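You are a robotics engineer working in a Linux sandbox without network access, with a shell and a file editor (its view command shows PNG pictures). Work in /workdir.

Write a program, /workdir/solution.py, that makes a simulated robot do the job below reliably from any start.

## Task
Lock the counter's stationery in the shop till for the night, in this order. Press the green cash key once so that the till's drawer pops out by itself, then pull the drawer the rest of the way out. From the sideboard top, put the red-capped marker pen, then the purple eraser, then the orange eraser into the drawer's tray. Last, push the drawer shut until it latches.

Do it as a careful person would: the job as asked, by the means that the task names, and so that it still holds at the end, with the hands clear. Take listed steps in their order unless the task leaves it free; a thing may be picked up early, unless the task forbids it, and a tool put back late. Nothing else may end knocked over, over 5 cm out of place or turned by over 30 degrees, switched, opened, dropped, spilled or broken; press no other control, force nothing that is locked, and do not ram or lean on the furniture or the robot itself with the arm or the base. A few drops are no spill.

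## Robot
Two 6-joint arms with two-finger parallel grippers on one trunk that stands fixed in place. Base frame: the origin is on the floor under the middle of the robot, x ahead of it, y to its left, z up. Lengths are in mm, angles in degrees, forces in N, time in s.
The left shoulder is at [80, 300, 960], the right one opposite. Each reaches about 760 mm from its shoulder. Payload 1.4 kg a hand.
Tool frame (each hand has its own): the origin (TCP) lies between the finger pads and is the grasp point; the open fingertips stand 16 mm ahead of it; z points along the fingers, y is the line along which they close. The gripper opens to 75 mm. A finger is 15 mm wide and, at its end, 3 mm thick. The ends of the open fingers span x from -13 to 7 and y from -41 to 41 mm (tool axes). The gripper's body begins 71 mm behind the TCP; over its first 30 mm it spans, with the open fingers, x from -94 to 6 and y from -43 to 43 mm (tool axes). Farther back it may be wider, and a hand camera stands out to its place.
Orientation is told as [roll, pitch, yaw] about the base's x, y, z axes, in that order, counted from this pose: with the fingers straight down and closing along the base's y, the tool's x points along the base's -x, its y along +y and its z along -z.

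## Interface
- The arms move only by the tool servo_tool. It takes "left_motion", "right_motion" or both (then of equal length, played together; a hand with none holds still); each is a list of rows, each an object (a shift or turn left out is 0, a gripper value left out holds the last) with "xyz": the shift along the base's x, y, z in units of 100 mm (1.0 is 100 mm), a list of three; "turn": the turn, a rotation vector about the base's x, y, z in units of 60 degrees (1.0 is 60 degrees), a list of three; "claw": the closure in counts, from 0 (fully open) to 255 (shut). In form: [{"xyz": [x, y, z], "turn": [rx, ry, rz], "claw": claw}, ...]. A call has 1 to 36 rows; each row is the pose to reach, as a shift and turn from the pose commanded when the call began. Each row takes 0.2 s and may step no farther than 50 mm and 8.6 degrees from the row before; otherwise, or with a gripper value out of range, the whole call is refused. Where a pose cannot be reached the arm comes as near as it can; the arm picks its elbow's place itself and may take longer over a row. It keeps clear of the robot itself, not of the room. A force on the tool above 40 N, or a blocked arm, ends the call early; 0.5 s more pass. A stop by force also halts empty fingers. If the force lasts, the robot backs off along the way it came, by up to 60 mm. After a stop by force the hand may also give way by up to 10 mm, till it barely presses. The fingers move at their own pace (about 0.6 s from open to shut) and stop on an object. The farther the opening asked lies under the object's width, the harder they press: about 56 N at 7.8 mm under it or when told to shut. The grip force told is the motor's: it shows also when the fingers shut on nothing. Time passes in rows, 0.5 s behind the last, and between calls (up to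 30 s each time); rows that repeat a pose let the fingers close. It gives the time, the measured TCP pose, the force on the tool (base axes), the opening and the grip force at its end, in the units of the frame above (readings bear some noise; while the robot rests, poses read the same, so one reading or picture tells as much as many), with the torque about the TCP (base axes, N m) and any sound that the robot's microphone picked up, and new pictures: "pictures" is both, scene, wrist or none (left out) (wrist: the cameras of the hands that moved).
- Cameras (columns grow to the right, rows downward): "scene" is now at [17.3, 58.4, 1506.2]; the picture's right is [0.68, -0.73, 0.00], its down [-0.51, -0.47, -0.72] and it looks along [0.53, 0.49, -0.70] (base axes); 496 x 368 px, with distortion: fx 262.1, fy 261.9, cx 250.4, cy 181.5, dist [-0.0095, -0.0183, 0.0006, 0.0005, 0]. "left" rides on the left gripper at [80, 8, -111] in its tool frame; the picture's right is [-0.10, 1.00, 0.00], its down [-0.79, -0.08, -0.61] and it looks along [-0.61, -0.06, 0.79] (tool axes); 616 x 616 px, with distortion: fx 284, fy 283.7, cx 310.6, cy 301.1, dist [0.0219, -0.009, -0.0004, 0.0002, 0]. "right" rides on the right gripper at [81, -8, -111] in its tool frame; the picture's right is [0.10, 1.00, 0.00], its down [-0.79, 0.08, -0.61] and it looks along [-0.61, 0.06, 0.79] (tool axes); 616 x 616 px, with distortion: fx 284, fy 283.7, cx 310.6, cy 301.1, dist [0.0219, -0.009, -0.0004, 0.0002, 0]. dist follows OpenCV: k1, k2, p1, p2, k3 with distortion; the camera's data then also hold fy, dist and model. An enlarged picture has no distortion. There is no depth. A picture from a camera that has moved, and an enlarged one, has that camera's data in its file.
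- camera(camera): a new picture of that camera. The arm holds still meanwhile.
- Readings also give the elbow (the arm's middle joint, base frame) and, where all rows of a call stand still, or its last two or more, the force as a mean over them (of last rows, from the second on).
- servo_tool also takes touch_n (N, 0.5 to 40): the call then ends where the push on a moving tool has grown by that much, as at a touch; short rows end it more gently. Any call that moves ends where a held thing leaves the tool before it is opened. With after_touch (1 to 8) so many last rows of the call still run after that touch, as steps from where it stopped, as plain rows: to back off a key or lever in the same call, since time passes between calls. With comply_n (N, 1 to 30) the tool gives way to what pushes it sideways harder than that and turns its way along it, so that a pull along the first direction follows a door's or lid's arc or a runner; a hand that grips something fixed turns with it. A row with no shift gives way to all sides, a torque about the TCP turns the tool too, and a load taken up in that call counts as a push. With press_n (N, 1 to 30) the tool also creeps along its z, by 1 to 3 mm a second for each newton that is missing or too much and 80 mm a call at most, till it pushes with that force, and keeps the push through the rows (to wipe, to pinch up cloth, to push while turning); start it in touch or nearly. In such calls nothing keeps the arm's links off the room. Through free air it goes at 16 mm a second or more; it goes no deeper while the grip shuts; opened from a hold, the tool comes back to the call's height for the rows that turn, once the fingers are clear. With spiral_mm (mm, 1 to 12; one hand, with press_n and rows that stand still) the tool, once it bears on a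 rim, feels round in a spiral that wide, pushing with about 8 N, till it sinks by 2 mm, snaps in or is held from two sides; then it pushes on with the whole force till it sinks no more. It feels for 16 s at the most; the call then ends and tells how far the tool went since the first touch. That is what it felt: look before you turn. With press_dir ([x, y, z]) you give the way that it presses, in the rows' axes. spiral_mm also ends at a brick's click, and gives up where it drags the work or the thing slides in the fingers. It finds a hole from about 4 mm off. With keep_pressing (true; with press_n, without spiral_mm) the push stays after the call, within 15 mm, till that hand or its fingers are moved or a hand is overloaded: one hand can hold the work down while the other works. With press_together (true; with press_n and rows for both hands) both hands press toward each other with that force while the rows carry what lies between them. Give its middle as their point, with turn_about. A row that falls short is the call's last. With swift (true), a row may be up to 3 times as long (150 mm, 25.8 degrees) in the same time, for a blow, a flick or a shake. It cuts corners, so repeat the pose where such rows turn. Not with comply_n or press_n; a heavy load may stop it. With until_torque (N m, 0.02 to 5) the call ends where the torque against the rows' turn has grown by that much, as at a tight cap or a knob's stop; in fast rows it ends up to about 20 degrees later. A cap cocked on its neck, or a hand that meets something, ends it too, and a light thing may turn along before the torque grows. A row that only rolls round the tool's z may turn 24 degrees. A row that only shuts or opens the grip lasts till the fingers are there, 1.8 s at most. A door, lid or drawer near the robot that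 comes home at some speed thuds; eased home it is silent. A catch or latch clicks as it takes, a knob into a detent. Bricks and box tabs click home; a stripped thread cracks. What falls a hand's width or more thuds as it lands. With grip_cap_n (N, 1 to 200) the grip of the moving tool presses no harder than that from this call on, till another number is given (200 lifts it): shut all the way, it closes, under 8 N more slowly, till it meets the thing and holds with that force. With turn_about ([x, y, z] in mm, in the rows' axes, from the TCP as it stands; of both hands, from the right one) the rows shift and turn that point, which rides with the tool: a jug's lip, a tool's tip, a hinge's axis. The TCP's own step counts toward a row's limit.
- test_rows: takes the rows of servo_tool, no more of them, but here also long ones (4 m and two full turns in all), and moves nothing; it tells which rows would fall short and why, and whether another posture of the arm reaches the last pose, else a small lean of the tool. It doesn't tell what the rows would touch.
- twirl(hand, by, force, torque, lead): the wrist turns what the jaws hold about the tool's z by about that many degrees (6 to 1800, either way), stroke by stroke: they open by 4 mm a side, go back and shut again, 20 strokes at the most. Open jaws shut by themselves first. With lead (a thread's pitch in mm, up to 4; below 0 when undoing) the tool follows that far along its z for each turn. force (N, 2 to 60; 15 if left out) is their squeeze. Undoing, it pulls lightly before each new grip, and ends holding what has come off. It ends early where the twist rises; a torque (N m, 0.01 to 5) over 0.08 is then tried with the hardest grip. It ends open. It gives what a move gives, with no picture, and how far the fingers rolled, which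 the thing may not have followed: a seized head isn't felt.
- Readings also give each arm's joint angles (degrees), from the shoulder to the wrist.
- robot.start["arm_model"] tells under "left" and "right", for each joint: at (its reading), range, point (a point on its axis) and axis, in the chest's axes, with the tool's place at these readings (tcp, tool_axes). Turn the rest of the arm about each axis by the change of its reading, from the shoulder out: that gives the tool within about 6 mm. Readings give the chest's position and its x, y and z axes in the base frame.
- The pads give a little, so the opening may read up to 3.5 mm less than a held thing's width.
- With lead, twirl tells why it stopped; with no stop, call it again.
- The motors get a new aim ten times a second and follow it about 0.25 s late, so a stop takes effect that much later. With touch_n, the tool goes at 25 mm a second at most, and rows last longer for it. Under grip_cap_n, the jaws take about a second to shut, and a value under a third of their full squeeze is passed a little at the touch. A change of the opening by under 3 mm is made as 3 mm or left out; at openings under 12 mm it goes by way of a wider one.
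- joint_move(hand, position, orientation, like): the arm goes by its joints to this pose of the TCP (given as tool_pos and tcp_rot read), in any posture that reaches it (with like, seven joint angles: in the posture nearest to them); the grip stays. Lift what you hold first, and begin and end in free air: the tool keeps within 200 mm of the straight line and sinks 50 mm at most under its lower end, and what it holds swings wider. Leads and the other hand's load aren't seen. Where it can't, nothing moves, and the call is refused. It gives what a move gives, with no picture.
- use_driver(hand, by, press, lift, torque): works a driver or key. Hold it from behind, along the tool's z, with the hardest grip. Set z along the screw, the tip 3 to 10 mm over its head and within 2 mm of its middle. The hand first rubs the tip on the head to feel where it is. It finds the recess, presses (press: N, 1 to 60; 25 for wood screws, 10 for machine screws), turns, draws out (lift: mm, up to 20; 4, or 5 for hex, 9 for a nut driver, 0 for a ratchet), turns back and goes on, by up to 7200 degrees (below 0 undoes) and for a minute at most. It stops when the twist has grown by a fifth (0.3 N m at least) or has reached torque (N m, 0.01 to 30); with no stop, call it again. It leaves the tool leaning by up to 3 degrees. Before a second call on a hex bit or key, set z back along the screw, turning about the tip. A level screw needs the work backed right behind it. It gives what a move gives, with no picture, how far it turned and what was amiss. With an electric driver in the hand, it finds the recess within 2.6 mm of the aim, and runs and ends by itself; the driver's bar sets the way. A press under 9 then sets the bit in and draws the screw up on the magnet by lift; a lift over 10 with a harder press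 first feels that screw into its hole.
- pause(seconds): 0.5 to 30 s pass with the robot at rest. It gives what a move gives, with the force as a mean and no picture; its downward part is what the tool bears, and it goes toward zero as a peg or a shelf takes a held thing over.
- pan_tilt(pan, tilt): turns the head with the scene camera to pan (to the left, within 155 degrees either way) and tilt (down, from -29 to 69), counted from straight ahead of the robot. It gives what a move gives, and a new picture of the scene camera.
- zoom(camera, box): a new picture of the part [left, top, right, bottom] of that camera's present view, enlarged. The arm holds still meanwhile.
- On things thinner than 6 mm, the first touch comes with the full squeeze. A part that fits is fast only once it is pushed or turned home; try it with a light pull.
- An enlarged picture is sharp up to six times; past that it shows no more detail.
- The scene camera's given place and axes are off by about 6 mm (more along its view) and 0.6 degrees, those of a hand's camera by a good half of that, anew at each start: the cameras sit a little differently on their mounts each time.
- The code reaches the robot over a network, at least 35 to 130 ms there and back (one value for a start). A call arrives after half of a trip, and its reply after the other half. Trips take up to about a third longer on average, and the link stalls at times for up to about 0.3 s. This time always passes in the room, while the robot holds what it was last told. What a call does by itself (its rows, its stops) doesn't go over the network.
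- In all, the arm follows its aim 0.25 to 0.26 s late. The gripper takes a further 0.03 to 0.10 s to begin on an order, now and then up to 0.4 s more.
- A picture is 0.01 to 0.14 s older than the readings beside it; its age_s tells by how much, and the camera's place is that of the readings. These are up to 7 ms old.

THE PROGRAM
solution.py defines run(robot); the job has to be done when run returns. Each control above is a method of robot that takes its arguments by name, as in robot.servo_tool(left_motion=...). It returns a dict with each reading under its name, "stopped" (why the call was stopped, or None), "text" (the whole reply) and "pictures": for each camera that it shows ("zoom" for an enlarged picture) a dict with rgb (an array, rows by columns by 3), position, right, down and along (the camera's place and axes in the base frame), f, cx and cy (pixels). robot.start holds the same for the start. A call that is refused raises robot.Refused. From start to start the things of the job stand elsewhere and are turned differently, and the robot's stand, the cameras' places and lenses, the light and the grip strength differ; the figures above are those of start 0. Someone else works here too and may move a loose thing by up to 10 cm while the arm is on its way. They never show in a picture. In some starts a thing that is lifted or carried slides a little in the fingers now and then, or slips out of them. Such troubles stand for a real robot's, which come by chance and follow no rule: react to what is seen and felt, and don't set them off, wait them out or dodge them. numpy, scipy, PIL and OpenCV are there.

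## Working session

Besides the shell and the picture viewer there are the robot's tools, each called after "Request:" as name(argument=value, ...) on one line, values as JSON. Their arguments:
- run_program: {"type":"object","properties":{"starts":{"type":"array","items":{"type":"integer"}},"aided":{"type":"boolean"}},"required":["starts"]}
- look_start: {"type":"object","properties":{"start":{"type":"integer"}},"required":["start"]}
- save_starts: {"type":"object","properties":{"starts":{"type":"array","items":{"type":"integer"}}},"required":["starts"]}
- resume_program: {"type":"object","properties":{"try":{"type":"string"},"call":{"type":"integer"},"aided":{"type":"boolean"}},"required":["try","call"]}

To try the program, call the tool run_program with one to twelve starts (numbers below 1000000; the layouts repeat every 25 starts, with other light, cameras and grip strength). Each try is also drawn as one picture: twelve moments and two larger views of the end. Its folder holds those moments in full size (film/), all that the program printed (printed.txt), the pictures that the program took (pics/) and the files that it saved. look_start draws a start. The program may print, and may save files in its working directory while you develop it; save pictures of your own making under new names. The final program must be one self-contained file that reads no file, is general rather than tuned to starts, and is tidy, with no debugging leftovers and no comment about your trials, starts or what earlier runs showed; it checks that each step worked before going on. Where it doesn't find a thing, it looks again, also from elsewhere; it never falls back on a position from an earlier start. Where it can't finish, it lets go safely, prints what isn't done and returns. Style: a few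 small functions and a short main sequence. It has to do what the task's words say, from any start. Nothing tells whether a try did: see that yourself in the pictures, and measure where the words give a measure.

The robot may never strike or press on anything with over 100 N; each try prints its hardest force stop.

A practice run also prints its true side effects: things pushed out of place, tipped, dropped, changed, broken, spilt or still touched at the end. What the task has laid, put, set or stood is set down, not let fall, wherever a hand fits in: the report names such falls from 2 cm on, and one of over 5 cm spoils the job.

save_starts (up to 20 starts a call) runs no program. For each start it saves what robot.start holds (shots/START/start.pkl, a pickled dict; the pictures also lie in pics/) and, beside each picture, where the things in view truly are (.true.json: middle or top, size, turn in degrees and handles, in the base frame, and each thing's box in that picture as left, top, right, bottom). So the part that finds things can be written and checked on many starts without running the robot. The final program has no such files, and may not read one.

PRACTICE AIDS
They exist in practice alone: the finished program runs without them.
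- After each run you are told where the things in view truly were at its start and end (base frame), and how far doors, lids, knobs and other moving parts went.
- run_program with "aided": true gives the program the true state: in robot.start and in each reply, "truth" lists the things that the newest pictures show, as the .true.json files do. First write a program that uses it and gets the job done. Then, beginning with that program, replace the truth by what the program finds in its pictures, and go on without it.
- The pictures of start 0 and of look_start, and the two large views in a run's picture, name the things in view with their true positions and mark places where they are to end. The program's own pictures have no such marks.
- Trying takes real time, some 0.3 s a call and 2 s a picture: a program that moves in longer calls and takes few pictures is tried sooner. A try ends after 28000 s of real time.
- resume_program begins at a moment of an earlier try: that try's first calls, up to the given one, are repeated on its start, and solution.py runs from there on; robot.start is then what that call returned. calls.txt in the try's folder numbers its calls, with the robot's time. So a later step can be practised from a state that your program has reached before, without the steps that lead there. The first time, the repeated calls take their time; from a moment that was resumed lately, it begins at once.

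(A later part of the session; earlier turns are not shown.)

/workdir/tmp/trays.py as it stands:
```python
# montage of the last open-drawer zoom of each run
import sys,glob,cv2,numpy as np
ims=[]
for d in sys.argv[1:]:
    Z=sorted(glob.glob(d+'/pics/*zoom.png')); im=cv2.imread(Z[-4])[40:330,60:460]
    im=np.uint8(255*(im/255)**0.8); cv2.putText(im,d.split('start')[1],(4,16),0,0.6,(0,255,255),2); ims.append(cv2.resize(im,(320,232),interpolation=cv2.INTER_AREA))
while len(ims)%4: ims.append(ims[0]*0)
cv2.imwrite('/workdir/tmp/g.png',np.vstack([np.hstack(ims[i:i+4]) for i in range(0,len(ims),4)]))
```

```bash
cd /workdir && cat src/f_job.py src/z_dev.py; cat tmp/summ.py
```

```text
# ---------------------------------------------------------------- the job

class Job:
    """The robot's arms and head, and what they have found out about the counter."""

    def __init__(self, robot):
        self.robot, self.head, self.counter = robot, Head(robot), None
        self.arms = {hand: Arm(robot, hand) for hand in SIDE}

    def park(self, but=None):
        for hand, arm in self.arms.items():
            if hand != but:
                arm.park(self.counter.everything() if self.counter else [])

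    def withdraw(self):
        """Let go of the drawer, or of a thing that has been set down, and take both hands clear."""
        for arm in self.arms.values():
            if arm.holding:
                arm.grip(arm.opening + 14)
        self.park()

    def bring(self, hand, pose, opening):
        """That arm at the pose, with the other one out of its way."""
        self.park(but=hand)
        self.arms[hand].travel(pose, self.counter.everything(), opening)
        return self.arms[hand]

    def spot(self, name, view, in_drawer, rise=0.1):
        """The thing as the view shows it, in the drawer or else on the sideboard; None if it isn't there."""
        def allowed(point):
            x, y, _ = self.counter.local(point)
            if in_drawer:
                return FRONT_X - self.counter.drawer - 15 < x < FRONT_X + 15 and abs(y) < TRAY_Y + 30
            return x > SPACE_X[0] - 15 and y > SPACE_Y[0]

        size, model = THINGS[name]
        return find(view, model, TOP_Z + TRAY_FLOOR * in_drawer + size[2] / 2, allowed, 0.45, rise)

    def survey(self):
        """With both arms out of the way, see how far the drawer is out and where the things lie."""
        counter = self.counter
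        self.park()
        for radius in (180, 260):
            drawer = self.head.zoom(counter.at(-240, 0, 50), radius)
            if (out := drawer_opening(drawer, counter)) is not None:
                break
        else:
            raise Failed('the drawer cannot be made out')
        counter.slide_drawer(float(np.clip(out, 0, TRAVEL)))
        print('SURVEY drawer', out)  #DEV
        drawer.hide(counter.drawer_front(counter.drawer))
        top = self.head.zoom(counter.at(-50, 340, 0), 200)
        counter.things = {name: counter.things[name] for name in counter.stowed}
        for name in THINGS:
            inside = self.spot(name, drawer, True) if counter.drawer > TRAVEL / 2 else None
            counter.note(name, best_of([inside, self.spot(name, top, False)], 0))
        counter.clutter = clutter(top, counter, list(counter.things.values()))

    def locate(self, name):
        """Where the head camera has missed the thing, look for it from above with a hand's camera."""
        counter = self.counter
        tray_x = np.mean(TRAY_X) - counter.drawer
        for x, y in ((tray_x, 60), (tray_x, -60), (40, 220), (-110, 270), (-110, 420), (-110, 570)):
            if name not in counter.things:
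                plan, pose = plan_look(counter, counter.at(x, y, 0))
                print('LOOK', name, plan)  #DEV
                view = self.bring(plan.hand, pose, FULL_OPENING).view()
                counter.note(name, self.spot(name, view, x == tray_x, 8))
        if name not in counter.things:
            raise Failed(f'the {name} is nowhere to be seen')


def close_in(arm, poses, model, place, yaw, doubt):
    """Look at the model from each pose, which tells the arm's error there. False if a look misses it."""
    for pose in poses:
        arm.line((pose[0] + arm.error, pose[1]))
        seen = find_near(arm.view(), model, place + arm.error, yaw, doubt)
        print('   close_in', 40 if pose is poses[-1] else 85, seen and (seen.place - place, round(wrap(seen.yaw - yaw), 1), round(seen.share, 2)))  #DEV
        if seen is None:
            return False
        arm.error, doubt = seen.place - place, 6
    return True


def find_till(job):
    """Find the till by its row of keys, whichever way the camera's colours lean, and balance them on its deck."""
    head = job.head
    for arm in job.arms.values():
        arm.shift(60 * UP)
    job.park()
    directions = (job.robot.start['head pan, tilt'], (0, 40), (45, 40), (-45, 40), (90, 40), (-90, 40))
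    for (pan, tilt), gains in itertools.product(directions, TRIAL_GAINS):
        head.gains = gains
        key = find(head.turn(pan, tilt), KEY_ROW, TOP_Z + KEY_TOP, lambda spot: np.hypot(*spot[:2]) < 1100, 0.25)
        if key:
            rough = Counter(key.place - turn('Z', key.yaw) @ CASH_KEY, key.yaw)
            head.face(rough.at(-130, 130, 0))
            view = head.zoom(rough.at(-90, 0, 125), 145)
            key = find(view, KEYS, TOP_Z + KEY_TOP, lambda spot: True, 0.6)
            if key and (till := till_at(view, key)):
                job.counter, head.shift = till[0], head.shift + till[1] * UP
                deck = rough.at(*np.mgrid[-130:-110:2, 0:120:2], 125)
                head.gains = head.gains * white_balance(view.sample(view.rgb, deck), DECK_TINT)
                print('TILL', job.counter.origin, job.counter.yaw, till[1])  #DEV
                return job.survey()
    raise Failed('no till in sight')


def press_key(job):
    """Press the cash key until it clicks. Most of the error that the hand sees at the key is the head camera's."""
    counter = job.counter
    for attempt in range(5):
        plan, pose = plan_press(counter)
        print('PRESS', plan)  #DEV
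        looks = [backed_off(pose, HOVER), backed_off(pose, NEAR)]
        arm = job.bring(plan.hand, looks[0], 0)
        if not close_in(arm, looks, KEYS, counter.at(*CASH_KEY), counter.yaw, 15):
            find_till(job)
            counter = job.counter
            continue
        pose, off = (pose[0] + arm.error, pose[1]), arm.error * [0.75, 0.75, 0]
        counter.origin, job.head.shift, arm.error = counter.origin + off, job.head.shift + off, arm.error - off
        if attempt == 0 and np.linalg.norm(off) > 8:
            continue
        arm.lower(pose, 28, 30)
        print('   pressed', (arm.pose[0] - pose[0])[2], arm.clicked)  #DEV
        clicked, counter.drawer = arm.clicked, TRAVEL
        arm.shift(-5 * UP)
        arm.line(backed_off(pose, 30))
        job.survey()
        if counter.drawer > 25:
            return
        if clicked:
            break
    raise Failed('the drawer did not pop out')


def pull_drawer(job):
    """Take the drawer by the top edge of its front and pull it to its stop."""
    counter = job.counter
    for _ in range(4):
        plan, pose = plan_pull(counter, 60)
        print('PULL', plan)  #DEV
        arm, way = job.bring(plan.hand, backed_off(pose, HOVER), 60), -counter.axes[:, 0]
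        if arm.lower(pose, 2, 0) < 10:
            arm.grip(0)
        print('   gripped', arm.opening, arm.pose[0] - pose[0])  #DEV
        if arm.holding:
            end = arm.pose[0] + (TRAVEL - counter.drawer) * way
            arm.shift(max(TRAVEL - counter.drawer - 10, 0) * way, 12)
            arm.feel(end, way, 14, 30)
            print('   pulled', (end - arm.pose[0]) @ way)  #DEV
            counter.slide_drawer(TRAVEL)
            arm.line(arm.pose)
        arm.grip(40)
        arm.shift(30 * UP)
        job.survey()
        if counter.drawer > TRAVEL - 10:
            return
    raise Failed('the drawer does not come fully out')


def set_down(job, arm, name, grasp, pose, highest):
    """Carry the thing to the pose and let go once it rests there, unless it is held up higher than that."""
    above = (pose[0] + 100 * UP, pose[1])
    arm.travel(above, job.counter.everything(but=name), load=grasp.load)
    if arm.holding:
        short = arm.lower((pose[0] + 8 * UP, pose[1]), 0, 30) + 8
        print('   laid', short, arm.pose[0] - pose[0])  #DEV
        if short < highest:
            arm.grip(arm.opening + 14)
        arm.line(above, 20)


def reach_for(job, name, hand, grasp, retry):
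    """Bring the fingers down at the thing and give the pose there; None if it is gone or they are held up.
    On a retry the hand's camera searches more widely, and the head camera's word will do if it finds nothing."""
    lying = job.counter.things[name]
    looks = lookouts(hand, lying, grasp, job.counter.everything(but=name))
    print('   looks', len(looks), looks[0][0] - backed_off(grasp.pose, HOVER)[0])  #DEV
    arm = job.bring(hand, looks[0], grasp.opening)
    if not close_in(arm, looks, THINGS[name].model, lying.centre, lying.yaw, 14 if retry else 9) and not retry:
        return None
    pose = (grasp.pose[0] + arm.error, grasp.pose[1])
    arm.line(backed_off(pose, NEAR if len(looks) > 1 else HOVER))
    if arm.lower(pose, 3, 20) < 18:
        return pose
    print('   touched', (arm.pose[0] - pose[0])[2], arm.pose[0] - pose[0], 'width', -1)  #DEV
    arm.line(backed_off(pose), 15)
    return None


def rake(job, name, plan, retry):
    """Draw the thing toward the front with the fingertips."""
    arm, (fingers, way) = job.arms[plan.hand], rake_on(job.counter, job.counter.things[name], *plan.values)
    if reach_for(job, name, plan.hand, fingers, retry):
        print('   raking', arm.pose[0] - fingers.pose[0] - arm.error, way)  #DEV
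        arm.line((arm.pose[0] + way - 3 * UP, arm.aim[1]), 8)
        arm.shift(40 * UP, 15)


def carry(job, name, plan, retry):
    """Pick the thing up and lay it as planned; whatever cannot be laid there goes back where it was."""
    counter, arm = job.counter, job.arms[plan.hand]
    grasp = grasp_on(counter.things[name], *plan.values[:5])
    aloft = lifted(plan.hand, counter, grasp.pose, counter.everything(but=name))
    if not (taken := reach_for(job, name, plan.hand, grasp, retry)):
        return
    short = (arm.pose[0] - taken[0])[2]  #DEV
    arm.grip(0)
    print('   touched', short, arm.pose[0] - taken[0], 'width', arm.opening)  #DEV
    if not grasp.width - 12 < arm.opening < grasp.width + 4:
        arm.grip(grasp.opening)
        arm.line(backed_off(taken), 15)
        return
    try:
        arm.line((taken[0] + 12 * UP, taken[1]), 15)
        arm.line((aloft + arm.error, taken[1]), 15)
        if arm.holding:
            place, axes = laid_at(counter, grasp, plan.floor, *plan.values[5:])
            set_down(job, arm, name, grasp, (place + arm.error / 2, axes), 30)
    finally:
        if arm.holding:
            set_down(job, arm, name, grasp, taken, np.inf)


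def fill_tray(job):
    """Put the things in the tray in their order; one that lies awkwardly is first moved to a handier place."""
    counter, tried, detours = job.counter, [], dict.fromkeys(THINGS, 0)
    for _ in range(24):
        name = next((name for name in THINGS if name not in counter.stowed), None)
        if name is None:
            return
        if name not in counter.things:
            job.locate(name)
            continue
        if counter.drawer < TRAVEL - 20:
            pull_drawer(job)
            continue
        centre = counter.things[name].centre
        missed = [plan for place, plan in tried if np.linalg.norm(place - centre) < 15]
        plan = plan_carry(counter, name, tray_site(counter), missed)
        print('CARRY', name, plan)  #DEV
        if plan.cost > 4:
            detour = min(plan_carry(counter, name, handy_site(counter), missed), plan_rake(counter, name, missed))
            print('  detour', detour)  #DEV
            if detour.cost + 2 + 2 * detours[name] < plan.cost:
                plan, detours[name] = detour, detours[name] + 1
        if plan.cost > 40:
            raise Failed(f'the {name} cannot be reached safely')
        (carry if plan.floor else rake)(job, name, plan, retry=bool(missed))
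        tried.append((centre, plan))
        job.survey()
    raise Failed(f'the {name} does not end up in the tray')


def shut_drawer(job):
    """Push the drawer's front with shut fingers until the latch clicks and the drawer stays in."""
    counter = job.counter
    for _ in range(3):
        plan, (place, axes) = plan_push(counter)
        print('PUSH', plan)  #DEV
        way = counter.axes[:, 0]
        arm = job.bring(plan.hand, (place - 35 * way + 70 * UP, axes), 0)
        arm.lower((place - 35 * way, axes), 2, 0)
        arm.shift((35 + counter.drawer - 20) * way, 15)
        arm.feel(place + counter.drawer * way, way, 45, 30)
        print('   pushed', (place + counter.drawer * way - arm.pose[0]) @ way, arm.clicked)  #DEV
        arm.shift(-60 * way)
        job.survey()
        if counter.drawer < 8:
            return
    raise Failed('the drawer does not latch')


def run(robot):
    job = Job(robot)
    steps = [find_till, press_key, pull_drawer, fill_tray, shut_drawer]
    try:
        while steps:
            steps[0](job)
            steps.pop(0)
    except (Failed, robot.Refused) as trouble:
        undone = ', '.join(step.__name__.replace('_', ' ') for step in steps)
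        print(f'Stopped: {trouble}. Not done: {undone}.')
        job.withdraw()
np.set_printoptions(suppress=True, precision=1, linewidth=250)
import builtins
def print(*a):
    if str(a[0]).startswith('Stopped'): builtins.print(*a)
    with open('log.txt', 'a') as f: builtins.print(*a, file=f)
KNOWN = ('t:', 'left_', 'right_', 'chest', 'head pan', 'heard')
def log(a):
    r = a.reply
    extra = [l for l in r['text'].split('\n') if l.strip() and not l.startswith(KNOWN)]
    print(f"      .{r['t']:.0f}s {a.hand[0]} at {a.pose[0]} err {a.pose[0] - a.aim[0]} {np.linalg.norm(turn_between(a.aim[1], a.pose[1])):.1f} F {r[a.hand + '_ft_force']} w {a.opening}", r['stopped'] or '', r.get('heard', ''), *extra)


import sys,re,glob
def nums(s): return [float(x) for x in re.findall(r'-?\d+\.?\d*(?:e-?\d+)?',s.replace('float64',''))]
for d in sys.argv[1:]:
    L=open(d+'/log.txt').read().split('\n'); out=[d.split('/')[-1]]; cur=None; pend=None; t=0
    for l in L:
        s=l.strip()
        if l.startswith('      .'):
            t=s.split('s')[0][1:]
            s=re.sub(r"(left|right) joints allow.*","",s)
            m=re.search(r' w [\d.]+ (.*)',s); x=m.group(1).strip() if m else ''
            if x and x!='click': out[-1]+=f' <<{t}s {x[:60]}>>'
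        elif s.startswith('PRESS'): v=nums(s); out.append(f' key c{v[0]:.1f}') if not out[-1].startswith(' key') else out.__setitem__(-1,out[-1]+f' | c{v[0]:.1f}')
        elif s.startswith(('PULL','PUSH')): out[-1]+=f' {s[:4]}' if s.startswith('PULL') else '\n PUSH'
        elif s.startswith('pressed'): out[-1]+=f' pr{nums(s)[0]:.0f}{s[-5:].strip()[0]}'
        elif s.startswith('pushed'): out[-1]+=f' {nums(s)[0]:.0f}{s[-5:].strip()[0]}'
        elif s.startswith('gripped'): out[-1]+=f' w{nums(s)[0]:.0f}'
        elif s.startswith('SURVEY'): out[-1]+=f' D{nums(s)[0]:.0f}'
        elif s.startswith('CARRY'):
            v=nums(s); name=' '.join(s.split()[1:3]); pend=(name,v[6],v[7]); h=re.search("hand='(.)",s).group(1)
            out.append(f' {name.split()[0][:3]} {h} c{v[0]:.1f} h{v[1]:.0f}>{v[8]:.0f} t{v[2]:.0f}>{v[9]:.0f}')
        elif s.startswith('detour'): out[-1]+=f' det{nums(s)[0]:.1f}'
        elif s.startswith('LOOK'): out[-1]+=' LOOK'
        elif s.startswith('close_in'):
            v=nums(s)
            if 'None' in s: out[-1]+=f' NONE{v[0]:.0f}'
            elif v[0]==40: out[-1]+=f' e({v[1]:.0f},{v[2]:.0f},{v[3]:.0f})s{v[5]:.1f}'
        elif s.startswith('touched'): v=nums(s); out[-1]+=f' t{v[0]:.0f} w{v[4]:.0f}'
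        elif s.startswith('laid'): out[-1]+=f' L{nums(s)[0]:.0f}'
        elif s.startswith('travel'):
            v=nums(s)
            if v[-1]>0.1: out[-1]+=f' tr!{v[-1]}'
        elif s.startswith('seen') and pend and pend[0] in s:
            v=nums(s); out[-1]+=f' d({v[0]-pend[1]:.0f},{v[1]-pend[2]:.0f})z{v[2]:.0f} s{v[4]:.1f}'; pend=None
        elif s.startswith('Stopped'): out.append(s)
    print(out[0]+f' {t}s'+'\n'.join(out[1:]))
```

Request:
run_program(starts=[703,803,815,820,824,828])

```text
start 703: the program ran to its end; ended at 318 s after 203 calls; force stops 0; side effects: none; picture: runs/024_start703/film.png
truly, at the start (base frame, mm): cash till key middle [737.0, 197.0, 934.0], slid to -0.0 (shut 0.0, open 4.0); till drawer middle [669.0, 287.0, 832.0], slid to 0.0 (shut 0.0, open 150.0); marker pen middle [456.0, 401.0, 809.0], turned 27.0 degrees; eraser middle [355.0, 423.0, 806.0], turned -48.0 degrees; eraser middle [576.0, 501.0, 806.0], turned 158.0 degrees; twenty pence till key middle [578.0, 355.0, 934.0], slid to -0.0 (shut 0.0, open 4.0); coin middle [368.0, 495.0, 801.0], turned -45.0 degrees; fifty pence till key middle [618.0, 315.0, 934.0], slid to -0.0 (shut 0.0, open 4.0); one pound fifty till key middle [658.0, 276.0, 934.0], slid to -0.0 (shut 0.0, open 4.0); clear till key middle [697.0, 236.0, 934.0], slid to -0.0 (shut 0.0, open 4.0); shop till middle [707.0, 325.0, 902.0], turned -45.0 degrees; cash box lid middle [500.0, 670.0, 876.0], turned to -0.0 degrees (shut 0.0, open 105.0); cash box middle [502.0, 672.0, 826.0], turned -45.0 degrees; top sideboard drawer middle [334.0, 631.0, 630.0], slid to 0.0 (shut 0.0, open 308.0)
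truly, at the end (base frame, mm): cash till key middle [737.0, 197.0, 934.0], slid to -0.0 (shut 0.0, open 4.0); till drawer middle [669.0, 287.0, 832.0], slid to -0.0 (shut 0.0, open 150.0); till coin tray top [627.0, 245.0, 816.0], turned -45.0 degrees; eraser middle [570.0, 314.0, 822.0], turned -136.0 degrees
truly, parts that move: cash till key slides from 0 (shut) to 4 (open) mm: -0 at the start, -0 to 3.9 on the way, -0 at the end; till drawer slides from 0 (shut) to 150 (open) mm: 0 at the start, 0 to 150 on the way, -0 at the end; twenty pence till key slides from 0 (shut) to 4 (open) mm: -0 at the start, -0 to -0 on the way, -0 at the end; fifty pence till key slides from 0 (shut) to 4 (open) mm: -0 at the start, -0 to -0 on the way, -0 at the end; one pound fifty till key slides from 0 (shut) to 4 (open) mm: -0 at the start, -0 to -0 on the way, -0 at the end; clear till key slides from 0 (shut) to 4 (open) mm: -0 at the start, -0 to -0 on the way, -0 at the end; cash box lid turns from 0 (shut) to 105 (open) degrees: -0 at the start, -0 to -0 on the way, -0 at the end; top sideboard drawer slides from 0 (shut) to 308 (open) mm: 0 at the start, 0 to 0 on the way, 0 at the end

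start 803: the program ran to its end; ended at 312 s after 198 calls; force stops 0; side effects: none; picture: runs/024_start803/film.png
truly, at the start (base frame, mm): cash till key middle [737.0, 197.0, 934.0], slid to -0.0 (shut 0.0, open 4.0); till drawer middle [669.0, 287.0, 832.0], slid to 0.0 (shut 0.0, open 150.0); marker pen middle [456.0, 401.0, 809.0], turned 27.0 degrees; till coin tray top [627.0, 245.0, 816.0], turned -45.0 degrees; eraser middle [355.0, 423.0, 806.0], turned -48.0 degrees; eraser middle [576.0, 501.0, 806.0], turned 158.0 degrees; twenty pence till key middle [578.0, 355.0, 934.0], slid to -0.0 (shut 0.0, open 4.0); coin middle [368.0, 495.0, 801.0], turned -45.0 degrees; fifty pence till key middle [618.0, 315.0, 934.0], slid to -0.0 (shut 0.0, open 4.0); one pound fifty till key middle [658.0, 276.0, 934.0], slid to -0.0 (shut 0.0, open 4.0); clear till key middle [697.0, 236.0, 934.0], slid to -0.0 (shut 0.0, open 4.0); shop till middle [707.0, 325.0, 902.0], turned -45.0 degrees; cash box lid middle [500.0, 670.0, 876.0], turned to -0.0 degrees (shut 0.0, open 105.0); cash box middle [502.0, 672.0, 826.0], turned -45.0 degrees; top sideboard drawer middle [334.0, 631.0, 630.0], slid to 0.0 (shut 0.0, open 308.0)
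truly, at the end (base frame, mm): cash till key middle [737.0, 197.0, 934.0], slid to -0.0 (shut 0.0, open 4.0); till drawer middle [669.0, 287.0, 832.0], slid to -0.0 (shut 0.0, open 150.0); till coin tray top [627.0, 245.0, 816.0], turned -45.0 degrees; eraser middle [569.0, 314.0, 822.0], turned -136.0 degrees
truly, parts that move: cash till key slides from 0 (shut) to 4 (open) mm: -0 at the start, -0 to 3.6 on the way, -0 at the end; till drawer slides from 0 (shut) to 150 (open) mm: 0 at the start, 0 to 150 on the way, -0 at the end; twenty pence till key slides from 0 (shut) to 4 (open) mm: -0 at the start, -0 to -0 on the way, -0 at the end; fifty pence till key slides from 0 (shut) to 4 (open) mm: -0 at the start, -0 to -0 on the way, -0 at the end; one pound fifty till key slides from 0 (shut) to 4 (open) mm: -0 at the start, -0 to -0 on the way, -0 at the end; clear till key slides from 0 (shut) to 4 (open) mm: -0 at the start, -0 to -0 on the way, -0 at the end; cash box lid turns from 0 (shut) to 105 (open) degrees: -0 at the start, -0 to -0 on the way, -0 at the end; top sideboard drawer slides from 0 (shut) to 308 (open) mm: 0 at the start, 0 to 0 on the way, 0 at the end

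start 815: the program ran to its end; ended at 329 s after 207 calls; force stops 0; side effects: none; picture: runs/024_start815/film.png
truly, at the start (base frame, mm): cash till key middle [737.0, 197.0, 934.0], slid to -0.0 (shut 0.0, open 4.0); till drawer middle [669.0, 287.0, 832.0], slid to 0.0 (shut 0.0, open 150.0); marker pen middle [397.0, 466.0, 809.0], turned -112.0 degrees; till coin tray top [627.0, 245.0, 816.0], turned -45.0 degrees; eraser middle [479.0, 400.0, 806.0], turned -137.0 degrees; eraser middle [558.0, 482.0, 806.0], turned 117.0 degrees; coin middle [368.0, 495.0, 801.0], turned -45.0 degrees; fifty pence till key middle [618.0, 315.0, 934.0], slid to -0.0 (shut 0.0, open 4.0); one pound fifty till key middle [658.0, 276.0, 934.0], slid to -0.0 (shut 0.0, open 4.0); clear till key middle [697.0, 236.0, 934.0], slid to -0.0 (shut 0.0, open 4.0); shop till middle [707.0, 325.0, 902.0], turned -45.0 degrees; cash box lid middle [500.0, 670.0, 876.0], turned to -0.0 degrees (shut 0.0, open 105.0); cash box middle [502.0, 672.0, 826.0], turned -45.0 degrees; top sideboard drawer middle [334.0, 631.0, 630.0], slid to 0.0 (shut 0.0, open 308.0)
truly, at the end (base frame, mm): cash till key middle [737.0, 197.0, 934.0], slid to -0.0 (shut 0.0, open 4.0); till drawer middle [669.0, 287.0, 832.0], slid to -0.0 (shut 0.0, open 150.0); till coin tray top [627.0, 245.0, 816.0], turned -45.0 degrees; eraser middle [623.0, 276.0, 822.0], turned 129.0 degrees
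truly, parts that move: cash till key slides from 0 (shut) to 4 (open) mm: -0 at the start, -0 to 4 on the way, -0 at the end; till drawer slides from 0 (shut) to 150 (open) mm: 0 at the start, 0 to 150 on the way, -0 at the end; fifty pence till key slides from 0 (shut) to 4 (open) mm: -0 at the start, -0 to -0 on the way, -0 at the end; one pound fifty till key slides from 0 (shut) to 4 (open) mm: -0 at the start, -0 to -0 on the way, -0 at the end; clear till key slides from 0 (shut) to 4 (open) mm: -0 at the start, -0 to -0 on the way, -0 at the end; cash box lid turns from 0 (shut) to 105 (open) degrees: -0 at the start, -0 to -0 on the way, -0 at the end; top sideboard drawer slides from 0 (shut) to 308 (open) mm: 0 at the start, 0 to 0 on the way, 0 at the end; cash box key turns from 0 (shut) to 90 (open) degrees: 0 at the start, 0 to 0 on the way, 0 at the end

start 820: the program ran to its end; ended at 274 s after 179 calls; force stops 0; side effects: none; picture: runs/024_start820/film.png
truly, at the start (base frame, mm): cash till key middle [666.0, 267.0, 934.0], slid to -0.0 (shut 0.0, open 4.0); till drawer middle [598.0, 357.0, 832.0], slid to 0.0 (shut 0.0, open 150.0); till coin tray top [556.0, 316.0, 816.0], turned -45.0 degrees; eraser middle [380.0, 525.0, 806.0], turned -160.0 degrees; eraser middle [527.0, 595.0, 806.0], turned 21.0 degrees; twenty pence till key middle [508.0, 426.0, 934.0], slid to -0.0 (shut 0.0, open 4.0); fifty pence till key middle [547.0, 386.0, 934.0], slid to -0.0 (shut 0.0, open 4.0); one pound fifty till key middle [587.0, 346.0, 934.0], slid to -0.0 (shut 0.0, open 4.0); clear till key middle [626.0, 307.0, 934.0], slid to -0.0 (shut 0.0, open 4.0); shop till middle [636.0, 396.0, 902.0], turned -45.0 degrees
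truly, at the end (base frame, mm): cash till key middle [666.0, 267.0, 934.0], slid to -0.0 (shut 0.0, open 4.0); till drawer middle [598.0, 358.0, 832.0], slid to -0.0 (shut 0.0, open 150.0); till coin tray top [557.0, 316.0, 816.0], turned -45.0 degrees; eraser middle [483.0, 390.0, 822.0], turned 45.0 degrees
truly, parts that move: cash till key slides from 0 (shut) to 4 (open) mm: -0 at the start, -0 to 4 on the way, -0 at the end; till drawer slides from 0 (shut) to 150 (open) mm: 0 at the start, 0 to 150 on the way, -0 at the end; twenty pence till key slides from 0 (shut) to 4 (open) mm: -0 at the start, -0 to -0 on the way, -0 at the end; fifty pence till key slides from 0 (shut) to 4 (open) mm: -0 at the start, -0 to -0 on the way, -0 at the end; one pound fifty till key slides from 0 (shut) to 4 (open) mm: -0 at the start, -0 to -0 on the way, -0 at the end; clear till key slides from 0 (shut) to 4 (open) mm: -0 at the start, -0 to -0 on the way, -0 at the end; cash box lid turns from 0 (shut) to 105 (open) degrees: -0 at the start, -0 to -0 on the way, -0 at the end; cash box key turns from 0 (shut) to 90 (open) degrees: 0 at the start, 0 to 0 on the way, 0 at the end

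start 824: the program ran to its end; ended at 315 s after 198 calls; force stops 0; side effects: none; picture: runs/024_start824/film.png
truly, at the start (base frame, mm): cash till key middle [666.0, 267.0, 934.0], slid to -0.0 (shut 0.0, open 4.0); till drawer middle [598.0, 357.0, 832.0], slid to 0.0 (shut 0.0, open 150.0); eraser middle [379.0, 564.0, 806.0], turned -148.0 degrees; eraser middle [532.0, 610.0, 806.0], turned -164.0 degrees; twenty pence till key middle [508.0, 426.0, 934.0], slid to -0.0 (shut 0.0, open 4.0); fifty pence till key middle [547.0, 386.0, 934.0], slid to -0.0 (shut 0.0, open 4.0); one pound fifty till key middle [587.0, 346.0, 934.0], slid to -0.0 (shut 0.0, open 4.0); clear till key middle [626.0, 307.0, 934.0], slid to -0.0 (shut 0.0, open 4.0); shop till middle [636.0, 396.0, 902.0], turned -45.0 degrees
truly, at the end (base frame, mm): cash till key middle [666.0, 267.0, 934.0], slid to -0.0 (shut 0.0, open 4.0); till drawer middle [598.0, 358.0, 832.0], slid to -0.0 (shut 0.0, open 150.0); marker pen middle [514.0, 346.0, 824.0], turned 135.0 degrees; till coin tray top [557.0, 316.0, 816.0], turned -45.0 degrees; eraser middle [604.0, 274.0, 822.0], turned -135.0 degrees; eraser middle [627.0, 239.0, 822.0], turned -137.0 degrees
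truly, parts that move: cash till key slides from 0 (shut) to 4 (open) mm: -0 at the start, -0 to 4 on the way, -0 at the end; till drawer slides from 0 (shut) to 150 (open) mm: 0 at the start, 0 to 150 on the way, -0 at the end; twenty pence till key slides from 0 (shut) to 4 (open) mm: -0 at the start, -0 to -0 on the way, -0 at the end; fifty pence till key slides from 0 (shut) to 4 (open) mm: -0 at the start, -0 to -0 on the way, -0 at the end; one pound fifty till key slides from 0 (shut) to 4 (open) mm: -0 at the start, -0 to -0 on the way, -0 at the end; clear till key slides from 0 (shut) to 4 (open) mm: -0 at the start, -0 to -0 on the way, -0 at the end; cash box lid turns from 0 (shut) to 105 (open) degrees: -0 at the start, -0 to -0 on the way, -0 at the end; cash box key turns from 0 (shut) to 90 (open) degrees: 0 at the start, 0 to 0 on the way, 0 at the end

start 828: the program ran to its end; ended at 318 s after 203 calls; force stops 0; side effects: none; picture: runs/024_start828/film.png
truly, at the start (base frame, mm): cash till key middle [737.0, 197.0, 934.0], slid to -0.0 (shut 0.0, open 4.0); till drawer middle [669.0, 287.0, 832.0], slid to 0.0 (shut 0.0, open 150.0); marker pen middle [456.0, 401.0, 809.0], turned 27.0 degrees; eraser middle [355.0, 423.0, 806.0], turned -48.0 degrees; eraser middle [576.0, 501.0, 806.0], turned 158.0 degrees; twenty pence till key middle [578.0, 355.0, 934.0], slid to -0.0 (shut 0.0, open 4.0); coin middle [368.0, 495.0, 801.0], turned -45.0 degrees; fifty pence till key middle [618.0, 315.0, 934.0], slid to -0.0 (shut 0.0, open 4.0); one pound fifty till key middle [658.0, 276.0, 934.0], slid to -0.0 (shut 0.0, open 4.0); clear till key middle [697.0, 236.0, 934.0], slid to -0.0 (shut 0.0, open 4.0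); shop till middle [707.0, 325.0, 902.0], turned -45.0 degrees; cash box lid middle [500.0, 670.0, 876.0], turned to -0.0 degrees (shut 0.0, open 105.0); cash box middle [502.0, 672.0, 826.0], turned -45.0 degrees; top sideboard drawer middle [334.0, 631.0, 630.0], slid to 0.0 (shut 0.0, open 308.0); shop till cord middle [781.0, 526.0, 818.0]
truly, at the end (base frame, mm): cash till key middle [737.0, 197.0, 934.0], slid to -0.0 (shut 0.0, open 4.0); till drawer middle [669.0, 287.0, 832.0], slid to -0.0 (shut 0.0, open 150.0); till coin tray top [627.0, 245.0, 816.0], turned -45.0 degrees; eraser middle [569.0, 314.0, 822.0], turned -135.0 degrees
truly, parts that move: cash till key slides from 0 (shut) to 4 (open) mm: -0 at the start, -0 to 3.8 on the way, -0 at the end; till drawer slides from 0 (shut) to 150 (open) mm: 0 at the start, 0 to 150 on the way, -0 at the end; twenty pence till key slides from 0 (shut) to 4 (open) mm: -0 at the start, -0 to -0 on the way, -0 at the end; fifty pence till key slides from 0 (shut) to 4 (open) mm: -0 at the start, -0 to -0 on the way, -0 at the end; one pound fifty till key slides from 0 (shut) to 4 (open) mm: -0 at the start, -0 to -0 on the way, -0 at the end; clear till key slides from 0 (shut) to 4 (open) mm: -0 at the start, -0 to -0 on the way, -0 at the end; cash box lid turns from 0 (shut) to 105 (open) degrees: -0 at the start, -0 to -0 on the way, -0 at the end; top sideboard drawer slides from 0 (shut) to 308 (open) mm: 0 at the start, 0 to 0 on the way, 0 at the end
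```

```bash
cd /workdir && python3 tmp/summ.py runs/024_*; grep -H -E "raking|detour" runs/024_*/log.txt; python3 tmp/trays.py runs/024_*
```

```text
024_start703 D-1 318s key c1.2 e(-4,0,17)s1.0 pr-1T D102 PULL w16 D150
 mar l c1.6 h27>-53 t36>36 e(-6,8,16)s0.9 t-6 w15 L-4 D145 d(2,8)z25 s0.6
 pur l c2.1 h-49>-45 t32>32 e(-6,18,-1)s0.6 t1 w21 L12 D144 d(10,5)z22 s0.9
 ora l c11.4 h-34>46 t35>30 det8.0 e(-0,9,9)s1.0 D145 d(184,140)z6 s0.9
 ora l c0.6 h-43>45 t33>26 e(-2,15,3)s0.8 t-0 w21 L8 D142 d(13,11)z22 s0.8
 PUSH 3T D-1
024_start803 D0 312s key c1.2 e(-2,3,16)s1.0 pr2T D102 PULL w16 D150
 mar l c1.6 h27>-53 t35>35 e(-7,7,14)s0.9 t-5 w16 L-3 D145 d(-5,7)z25 s0.5
 pur l c1.6 h-48>-41 t32>32 e(-8,15,-3)s0.6 t4 w21 L10 D145 d(6,1)z22 s0.9
 ora l c10.5 h-34>45 t33>29 det6.5 e(-1,10,8)s1.0 D145 d(182,146)z6 s0.9
 ora l c0.5 h-40>44 t32>26 e(-4,14,1)s0.8 t2 w21 L8 D139 d(15,11)z22 s0.8
 PUSH 4T D0
024_start815 D-1 329s key c1.2 e(4,3,4)s1.0 pr0T D102 PULL w16 D149
 mar l c1.3 h68>-52 t14>15 e(-1,2,2)s0.9 t-2 w16 L-1 D144 d(2,3)z25 s0.8
 pur l c3.3 h-47>42 t39>38 e(6,-4,-2)s0.7 t2 w61 L3 D138 d(-1,-3)z22 s0.9
 ora l c6.8 h98>-49 t5>13 det4.4 e(1,5,-0)s1.0 D138 d(155,185)z6 s0.9
 ora l c2.4 h-45>-49 t32>18 e(-0,2,2)s0.7 t-1 w21 L0 D138 d(3,-5)z22 s0.9
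 PUSH 1T D-1
024_start820 D0 273s key c0.7 e(-1,3,5)s0.9 pr-1T D103 PULL w16 D151
 mar l c1.3 h45>-52 t12>12 e(-10,-3,5)s0.9 t-1 w16 L-3 D145 d(-0,10)z25 s0.7
 pur l c1.0 h20>-46 t16>15 e(-7,-4,4)s0.9 t-2 w21 L-1 D149 d(-3,6)z22 s0.9
 ora l c7.8 h41>44 t27>27 det6.6 e(-6,-2,4)s0.9 t0 w21 L-2 D147 d(2,1)z22 s0.8
 PUSH 5T D0
024_start824 D0 314s key c0.7 e(4,5,6)s0.9 pr1T D102 PULL w16 D150
 mar l c1.5 h-50>-45 t6>5 e(-9,6,-1)s0.9 t5 w16 L-0 D150 d(4,4)z25 s0.8
 pur l c1.0 h32>45 t24>24 e(-6,10,4)s0.9 t-1 w21 L0 D147 d(5,5)z22 s0.9
 ora l c16.9 h41>-46 t26>13 det12.6 e(-1,9,2)s0.9 D147 d(160,214)z6 s0.9
 ora l c1.4 h-17>45 t28>19 e(-2,6,1)s0.8 t1 w21 L3 D145 d(2,-2)z22 s0.8
 PUSH 4T D0
024_start828 D2 318s key c1.2 e(9,-9,16)s1.0 | c1.2 e(2,-1,16)s1.0 pr3T D104 PULL w16 D152
 mar l c1.5 h27>-53 t35>35 e(-3,6,12)s0.9 t-3 w16 L-1 D150 d(-4,9)z25 s0.6
 pur l c1.8 h-48>-43 t33>33 e(-4,10,-4)s0.6 t5 w21 L11 D150 d(8,4)z22 s0.9
 ora l c11.7 h-50>46 t19>19 det6.0 e(0,9,7)s1.0 D150 d(188,143)z6 s0.9
 ora l c0.6 h-41>45 t32>26 e(-2,10,3)s0.7 t0 w21 L8 D145 d(16,8)z22 s0.8
 PUSH 7T D1
runs/024_start703/log.txt:  detour Plan(cost=np.float64(7.956165090585987), hand='left', values=array([44.9, 46.1, -0.4]), floor=None)
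runs/024_start703/log.txt:   raking [3.7 1.9 3.2] [-93.5 -93.8  -0. ]
runs/024_start803/log.txt:  detour Plan(cost=np.float64(6.5433145366054495), hand='left', values=array([46. , 45. , -1.9]), floor=None)
runs/024_start803/log.txt:   raking [2.7 1.4 3.4] [-92.8 -90.6  -0. ]
runs/024_start815/log.txt:  detour Plan(cost=np.float64(4.4292467295525055), hand='left', values=array([39. , 33.7, -4.3]), floor=None)
runs/024_start815/log.txt:   raking [1.  0.6 2.1] [-71.9 -71.8  -0. ]
runs/024_start820/log.txt:  detour Plan(cost=np.float64(6.6441620542156725), hand='left', values=array([  41.7,   26.5,   -1.2,    0.2,    9. , -128.3,  275.9,   67.1,   26.7,   -0.6]), floor=800.0)
runs/024_start824/log.txt:  detour Plan(cost=np.float64(12.562210624451382), hand='left', values=array([55.5, 36.2, -3.6]), floor=None)
runs/024_start824/log.txt:   raking [2.9 2.2 3.2] [-131.4 -130.2   -0. ]
runs/024_start828/log.txt:  detour Plan(cost=np.float64(6.018926045104213), hand='left', values=array([47.3, 44.4, -2.4]), floor=None)
runs/024_start828/log.txt:   raking [2.9 1.4 4. ] [-93.1 -91.4  -0. ]
```

View /workdir/tmp/g.png

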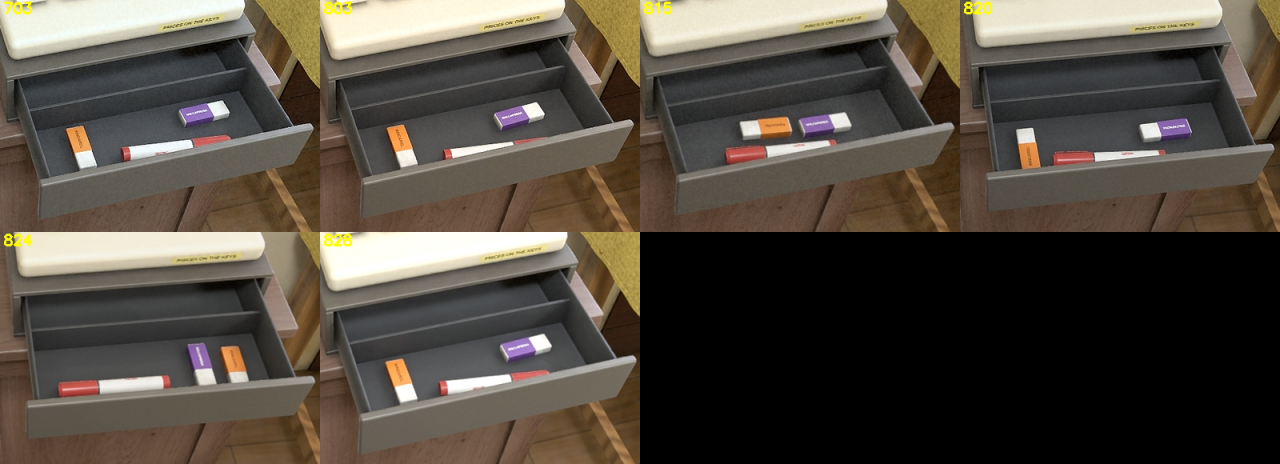

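```bash
cd /workdir; cp -r src tmp/src_ctx7; for s in 703 824 815; do grep -B6 -A8 raking runs/024_start$s/log.txt | cut -c1-170; echo; done; ls runs/024_start703 runs/024_start703/pics | head -60
```

```text
      .217s l at [597.3 528.2 832.8] err [-1.1 -1.1  4.5] 0.3 F [-7.7, -2.6, 1.7] w 14.0   left joints allow a turn about the tool's z of: [140.0, -100.0]
      .217s l at [598.8 529.5 832. ] err [1.  0.4 7.7] 0.4 F [-0.6, -1.4, 1.5] w 14.0   left joints allow a turn about the tool's z of: [140.0, -100.0]
      .218s l at [600.  529.8 829.5] err [2.2 0.7 9.2] 0.6 F [-0.7, 0.6, 2.5] w 14.0   left joints allow a turn about the tool's z of: [140.0, -100.0]
      .219s l at [600.  529.2 828.2] err [ 4.4  1.3 11.9] 0.9 F [5.2, 1.9, 3.2] w 14.0   left joints allow a turn about the tool's z of: [140.0, -100.0]
      .220s l at [599.8 529.3 827.8] err [ 4.2  1.4 15.5] 1.0 F [2.6, 0.8, 4.5] w 14.0   left joints allow a turn about the tool's z of: [140.0, -100.0]
      .220s l at [600.  529.7 827.5] err [ 4.4  1.8 19.2] 1.0 F [-0.3, -0.8, 6.1] w 14.0   left joints allow a turn about the tool's z of: [140.0, -100.0]
   raking [3.7 1.9 3.2] [-93.5 -93.8  -0. ]
      .224s l at [513.4 438.8 828.1] err [6.9 2.9 3.6] 1.2 F [5.8, 0.3, -0.4] w 14.0   left joints allow a turn about the tool's z of: [150.0, -90.0]
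      .226s l at [503.9 436.2 856.5] err [-2.6  0.3 -8. ] 1.0 F [3.4, 0.2, -3.5] w 14.0   left joints allow a turn about the tool's z of: [150.0, -90.0]
      .227s l at [497.8 429.5 895.8] err [-2.4 -0.3 -7.7] 1.0 F [0.3, 0.3, -2.2] w 14.0   left joints allow a turn about the tool's z of: [150.0, -90.0]
   travel (10, 0) 0.0
      .232s l at [ -75.2  630.5 1026.3] err [ 0.5 -0.4 -1. ] 0.4 F [1.4, -2.9, -2.1] w 14.0   left joints allow a turn about the tool's z of: [120.0, -120.0]
      .233s l at [-146.   561.2 1044.4] err [-1.2 -0.9  0.9] 0.7 F [-0.2, 1.8, 0.9] w 14.0   left joints allow a turn about the tool's z of: [120.0, -120.0]
SURVEY drawer 145.0
   seen marker pen [-278.4  -22.4   25. ] 128 0.6 base [526.5 110.1 825. ]

      .212s l at [561.8 646.  827. ] err [-3.7  0.1  3.4] 0.4 F [-7.3, -4.2, -0.3] w 13.9   left joints allow a turn about the tool's z of: [140.0, -100.0]
      .213s l at [563.6 647.1 825. ] err [-2.4  1.3  5.4] 0.4 F [-12.5, -7.6, 0.2] w 13.9   left joints allow a turn about the tool's z of: [140.0, -100.0]
      .214s l at [564.5 647.6 823.9] err [-1.5  1.8  8.3] 0.5 F [-4.6, -2.4, 1.1] w 13.9   left joints allow a turn about the tool's z of: [140.0, -100.0]
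      .215s l at [564.7 647.9 823.5] err [-1.3  2.1 11.9] 0.5 F [-3.3, -1.9, 1.8] w 13.9   left joints allow a turn about the tool's z of: [140.0, -100.0]
      .216s l at [565.6 648.1 823.7] err [-0.4  2.3 16.1] 0.7 F [6.6, 4.3, 4.7] w 13.9   left joints allow a turn about the tool's z of: [140.0, -100.0]
      .217s l at [565.6 647.9 822.8] err [-0.4  2.1 19.2] 0.5 F [1.3, 0.5, 7.0] w 13.9   left joints allow a turn about the tool's z of: [140.0, -100.0]
   raking [2.9 2.2 3.2] [-131.4 -130.2   -0. ]
      .222s l at [465.3 547.5 823. ] err [9.1 8.5 5.9] 2.3 F [5.5, 3.9, -0.6] w 13.9   left joints allow a turn about the tool's z of: [140.0, -90.0]
      .223s l at [440.8 523.7 822.6] err [6.6 6.  2.8] 1.4 F [3.8, 2.6, -1.8] w 13.9   left joints allow a turn about the tool's z of: [150.0, -90.0]
      .224s l at [431.2 517.7 851. ] err [-3.   0.  -8.8] 0.9 F [1.0, 0.5, -4.5] w 13.9   left joints allow a turn about the tool's z of: [150.0, -90.0]
      .225s l at [426.4 511.7 892. ] err [-3.4 -0.5 -7.2] 1.0 F [-1.4, 0.4, -3.8] w 13.9   left joints allow a turn about the tool's z of: [150.0, -90.0]
   travel (6, 0) 0.03
      .230s l at [-143.9  563.2 1044.4] err [0.9 1.1 0.9] 0.2 F [2.0, -2.7, -3.0] w 13.9   left joints allow a turn about the tool's z of: [120.0, -120.0]
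SURVEY drawer 147.0
   seen marker pen [-275.5   51.    25. ] -45 0.83 base [410.  238.6 825. ]

      .224s l at [578.5 505.1 829.9] err [ 2.1 -0.7  8.7] 0.9 F [-0.1, -0.7, 1.3] w 14.1   left joints allow a turn about the tool's z of: [140.0, -100.0]
      .225s l at [577.7 504.9 825.8] err [ 2.1 -0.9  8.6] 0.7 F [0.8, 0.2, 1.3] w 14.1   left joints allow a turn about the tool's z of: [140.0, -100.0]
      .226s l at [578.2 505.2 823.1] err [ 3.  -0.7  9.9] 0.8 F [0.5, 0.0, 2.1] w 14.1   left joints allow a turn about the tool's z of: [140.0, -100.0]
      .227s l at [578.  505.6 820. ] err [ 3.5 -0.2 10.8] 0.9 F [-0.4, 0.4, 4.6] w 14.1   left joints allow a turn about the tool's z of: [140.0, -100.0]
      .228s l at [578.2 505.7 819.8] err [ 4.3  0.2 14.6] 1.0 F [1.6, -0.1, 5.5] w 14.1   left joints allow a turn about the tool's z of: [140.0, -100.0]
      .228s l at [578.1 505.6 819.3] err [ 4.2  0.1 18.1] 1.0 F [1.4, -0.9, 8.4] w 14.1   left joints allow a turn about the tool's z of: [140.0, -100.0]
   raking [1.  0.6 2.1] [-71.9 -71.8  -0. ]
      .232s l at [514.6 440.3 819.8] err [8.4 6.5 3.5] 1.9 F [4.1, 3.6, -0.8] w 14.1   left joints allow a turn about the tool's z of: [140.0, -90.0]
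      .233s l at [501.8 434.9 847.2] err [-4.4  1.1 -9.1] 0.9 F [-2.1, 0.6, -2.7] w 14.1   left joints allow a turn about the tool's z of: [140.0, -90.0]
      .234s l at [497.9 432.1 887.3] err [-2.8  1.9 -8.4] 0.9 F [3.0, 0.8, -2.7] w 14.1   left joints allow a turn about the tool's z of: [140.0, -90.0]
   travel (10, 0) 0.0
      .239s l at [ -72.6  628.2 1028.1] err [ 1.1 -0.8 -1. ] 0.3 F [3.0, -3.8, -1.1] w 14.1   left joints allow a turn about the tool's z of: [120.0, -120.0]
      .240s l at [-144.2  561.4 1042.9] err [ 0.6 -0.7 -0.6] 0.3 F [2.8, -2.9, -2.6] w 14.1   left joints allow a turn about the tool's z of: [120.0, -120.0]
SURVEY drawer 138.0
   seen marker pen [-270.2   20.4   25. ] -51 0.77 base [502.1 147.6 825. ]

runs/024_start703:
calls.txt
film
film.png
log.txt
pics
printed.txt
solution.py

runs/024_start703/pics:
000_left.json
000_left.png
000_right.json
000_right.png
000_scene.json
000_scene.png
009_scene.json
009_scene.png
010_scene.json
010_scene.png
011_zoom.json
011_zoom.png
012_zoom.json
012_zoom.png
013_zoom.json
013_zoom.png
019_left.json
019_left.png
021_left.json
021_left.png
038_zoom.json
038_zoom.png
039_zoom.json
039_zoom.png
066_zoom.json
066_zoom.png
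067_zoom.json
067_zoom.png
072_left.json
072_left.png
074_left.json
074_left.png
109_zoom.json
109_zoom.png
110_zoom.json
110_zoom.png
115_left.json
115_left.png
117_left.json
117_left.png
146_zoom.json
146_zoom.png
147_zoom.json
147_zoom.png
152_left.json
152_left.png
154_left.json
154_left.png
171_zoom.json
171_zoom.png
```

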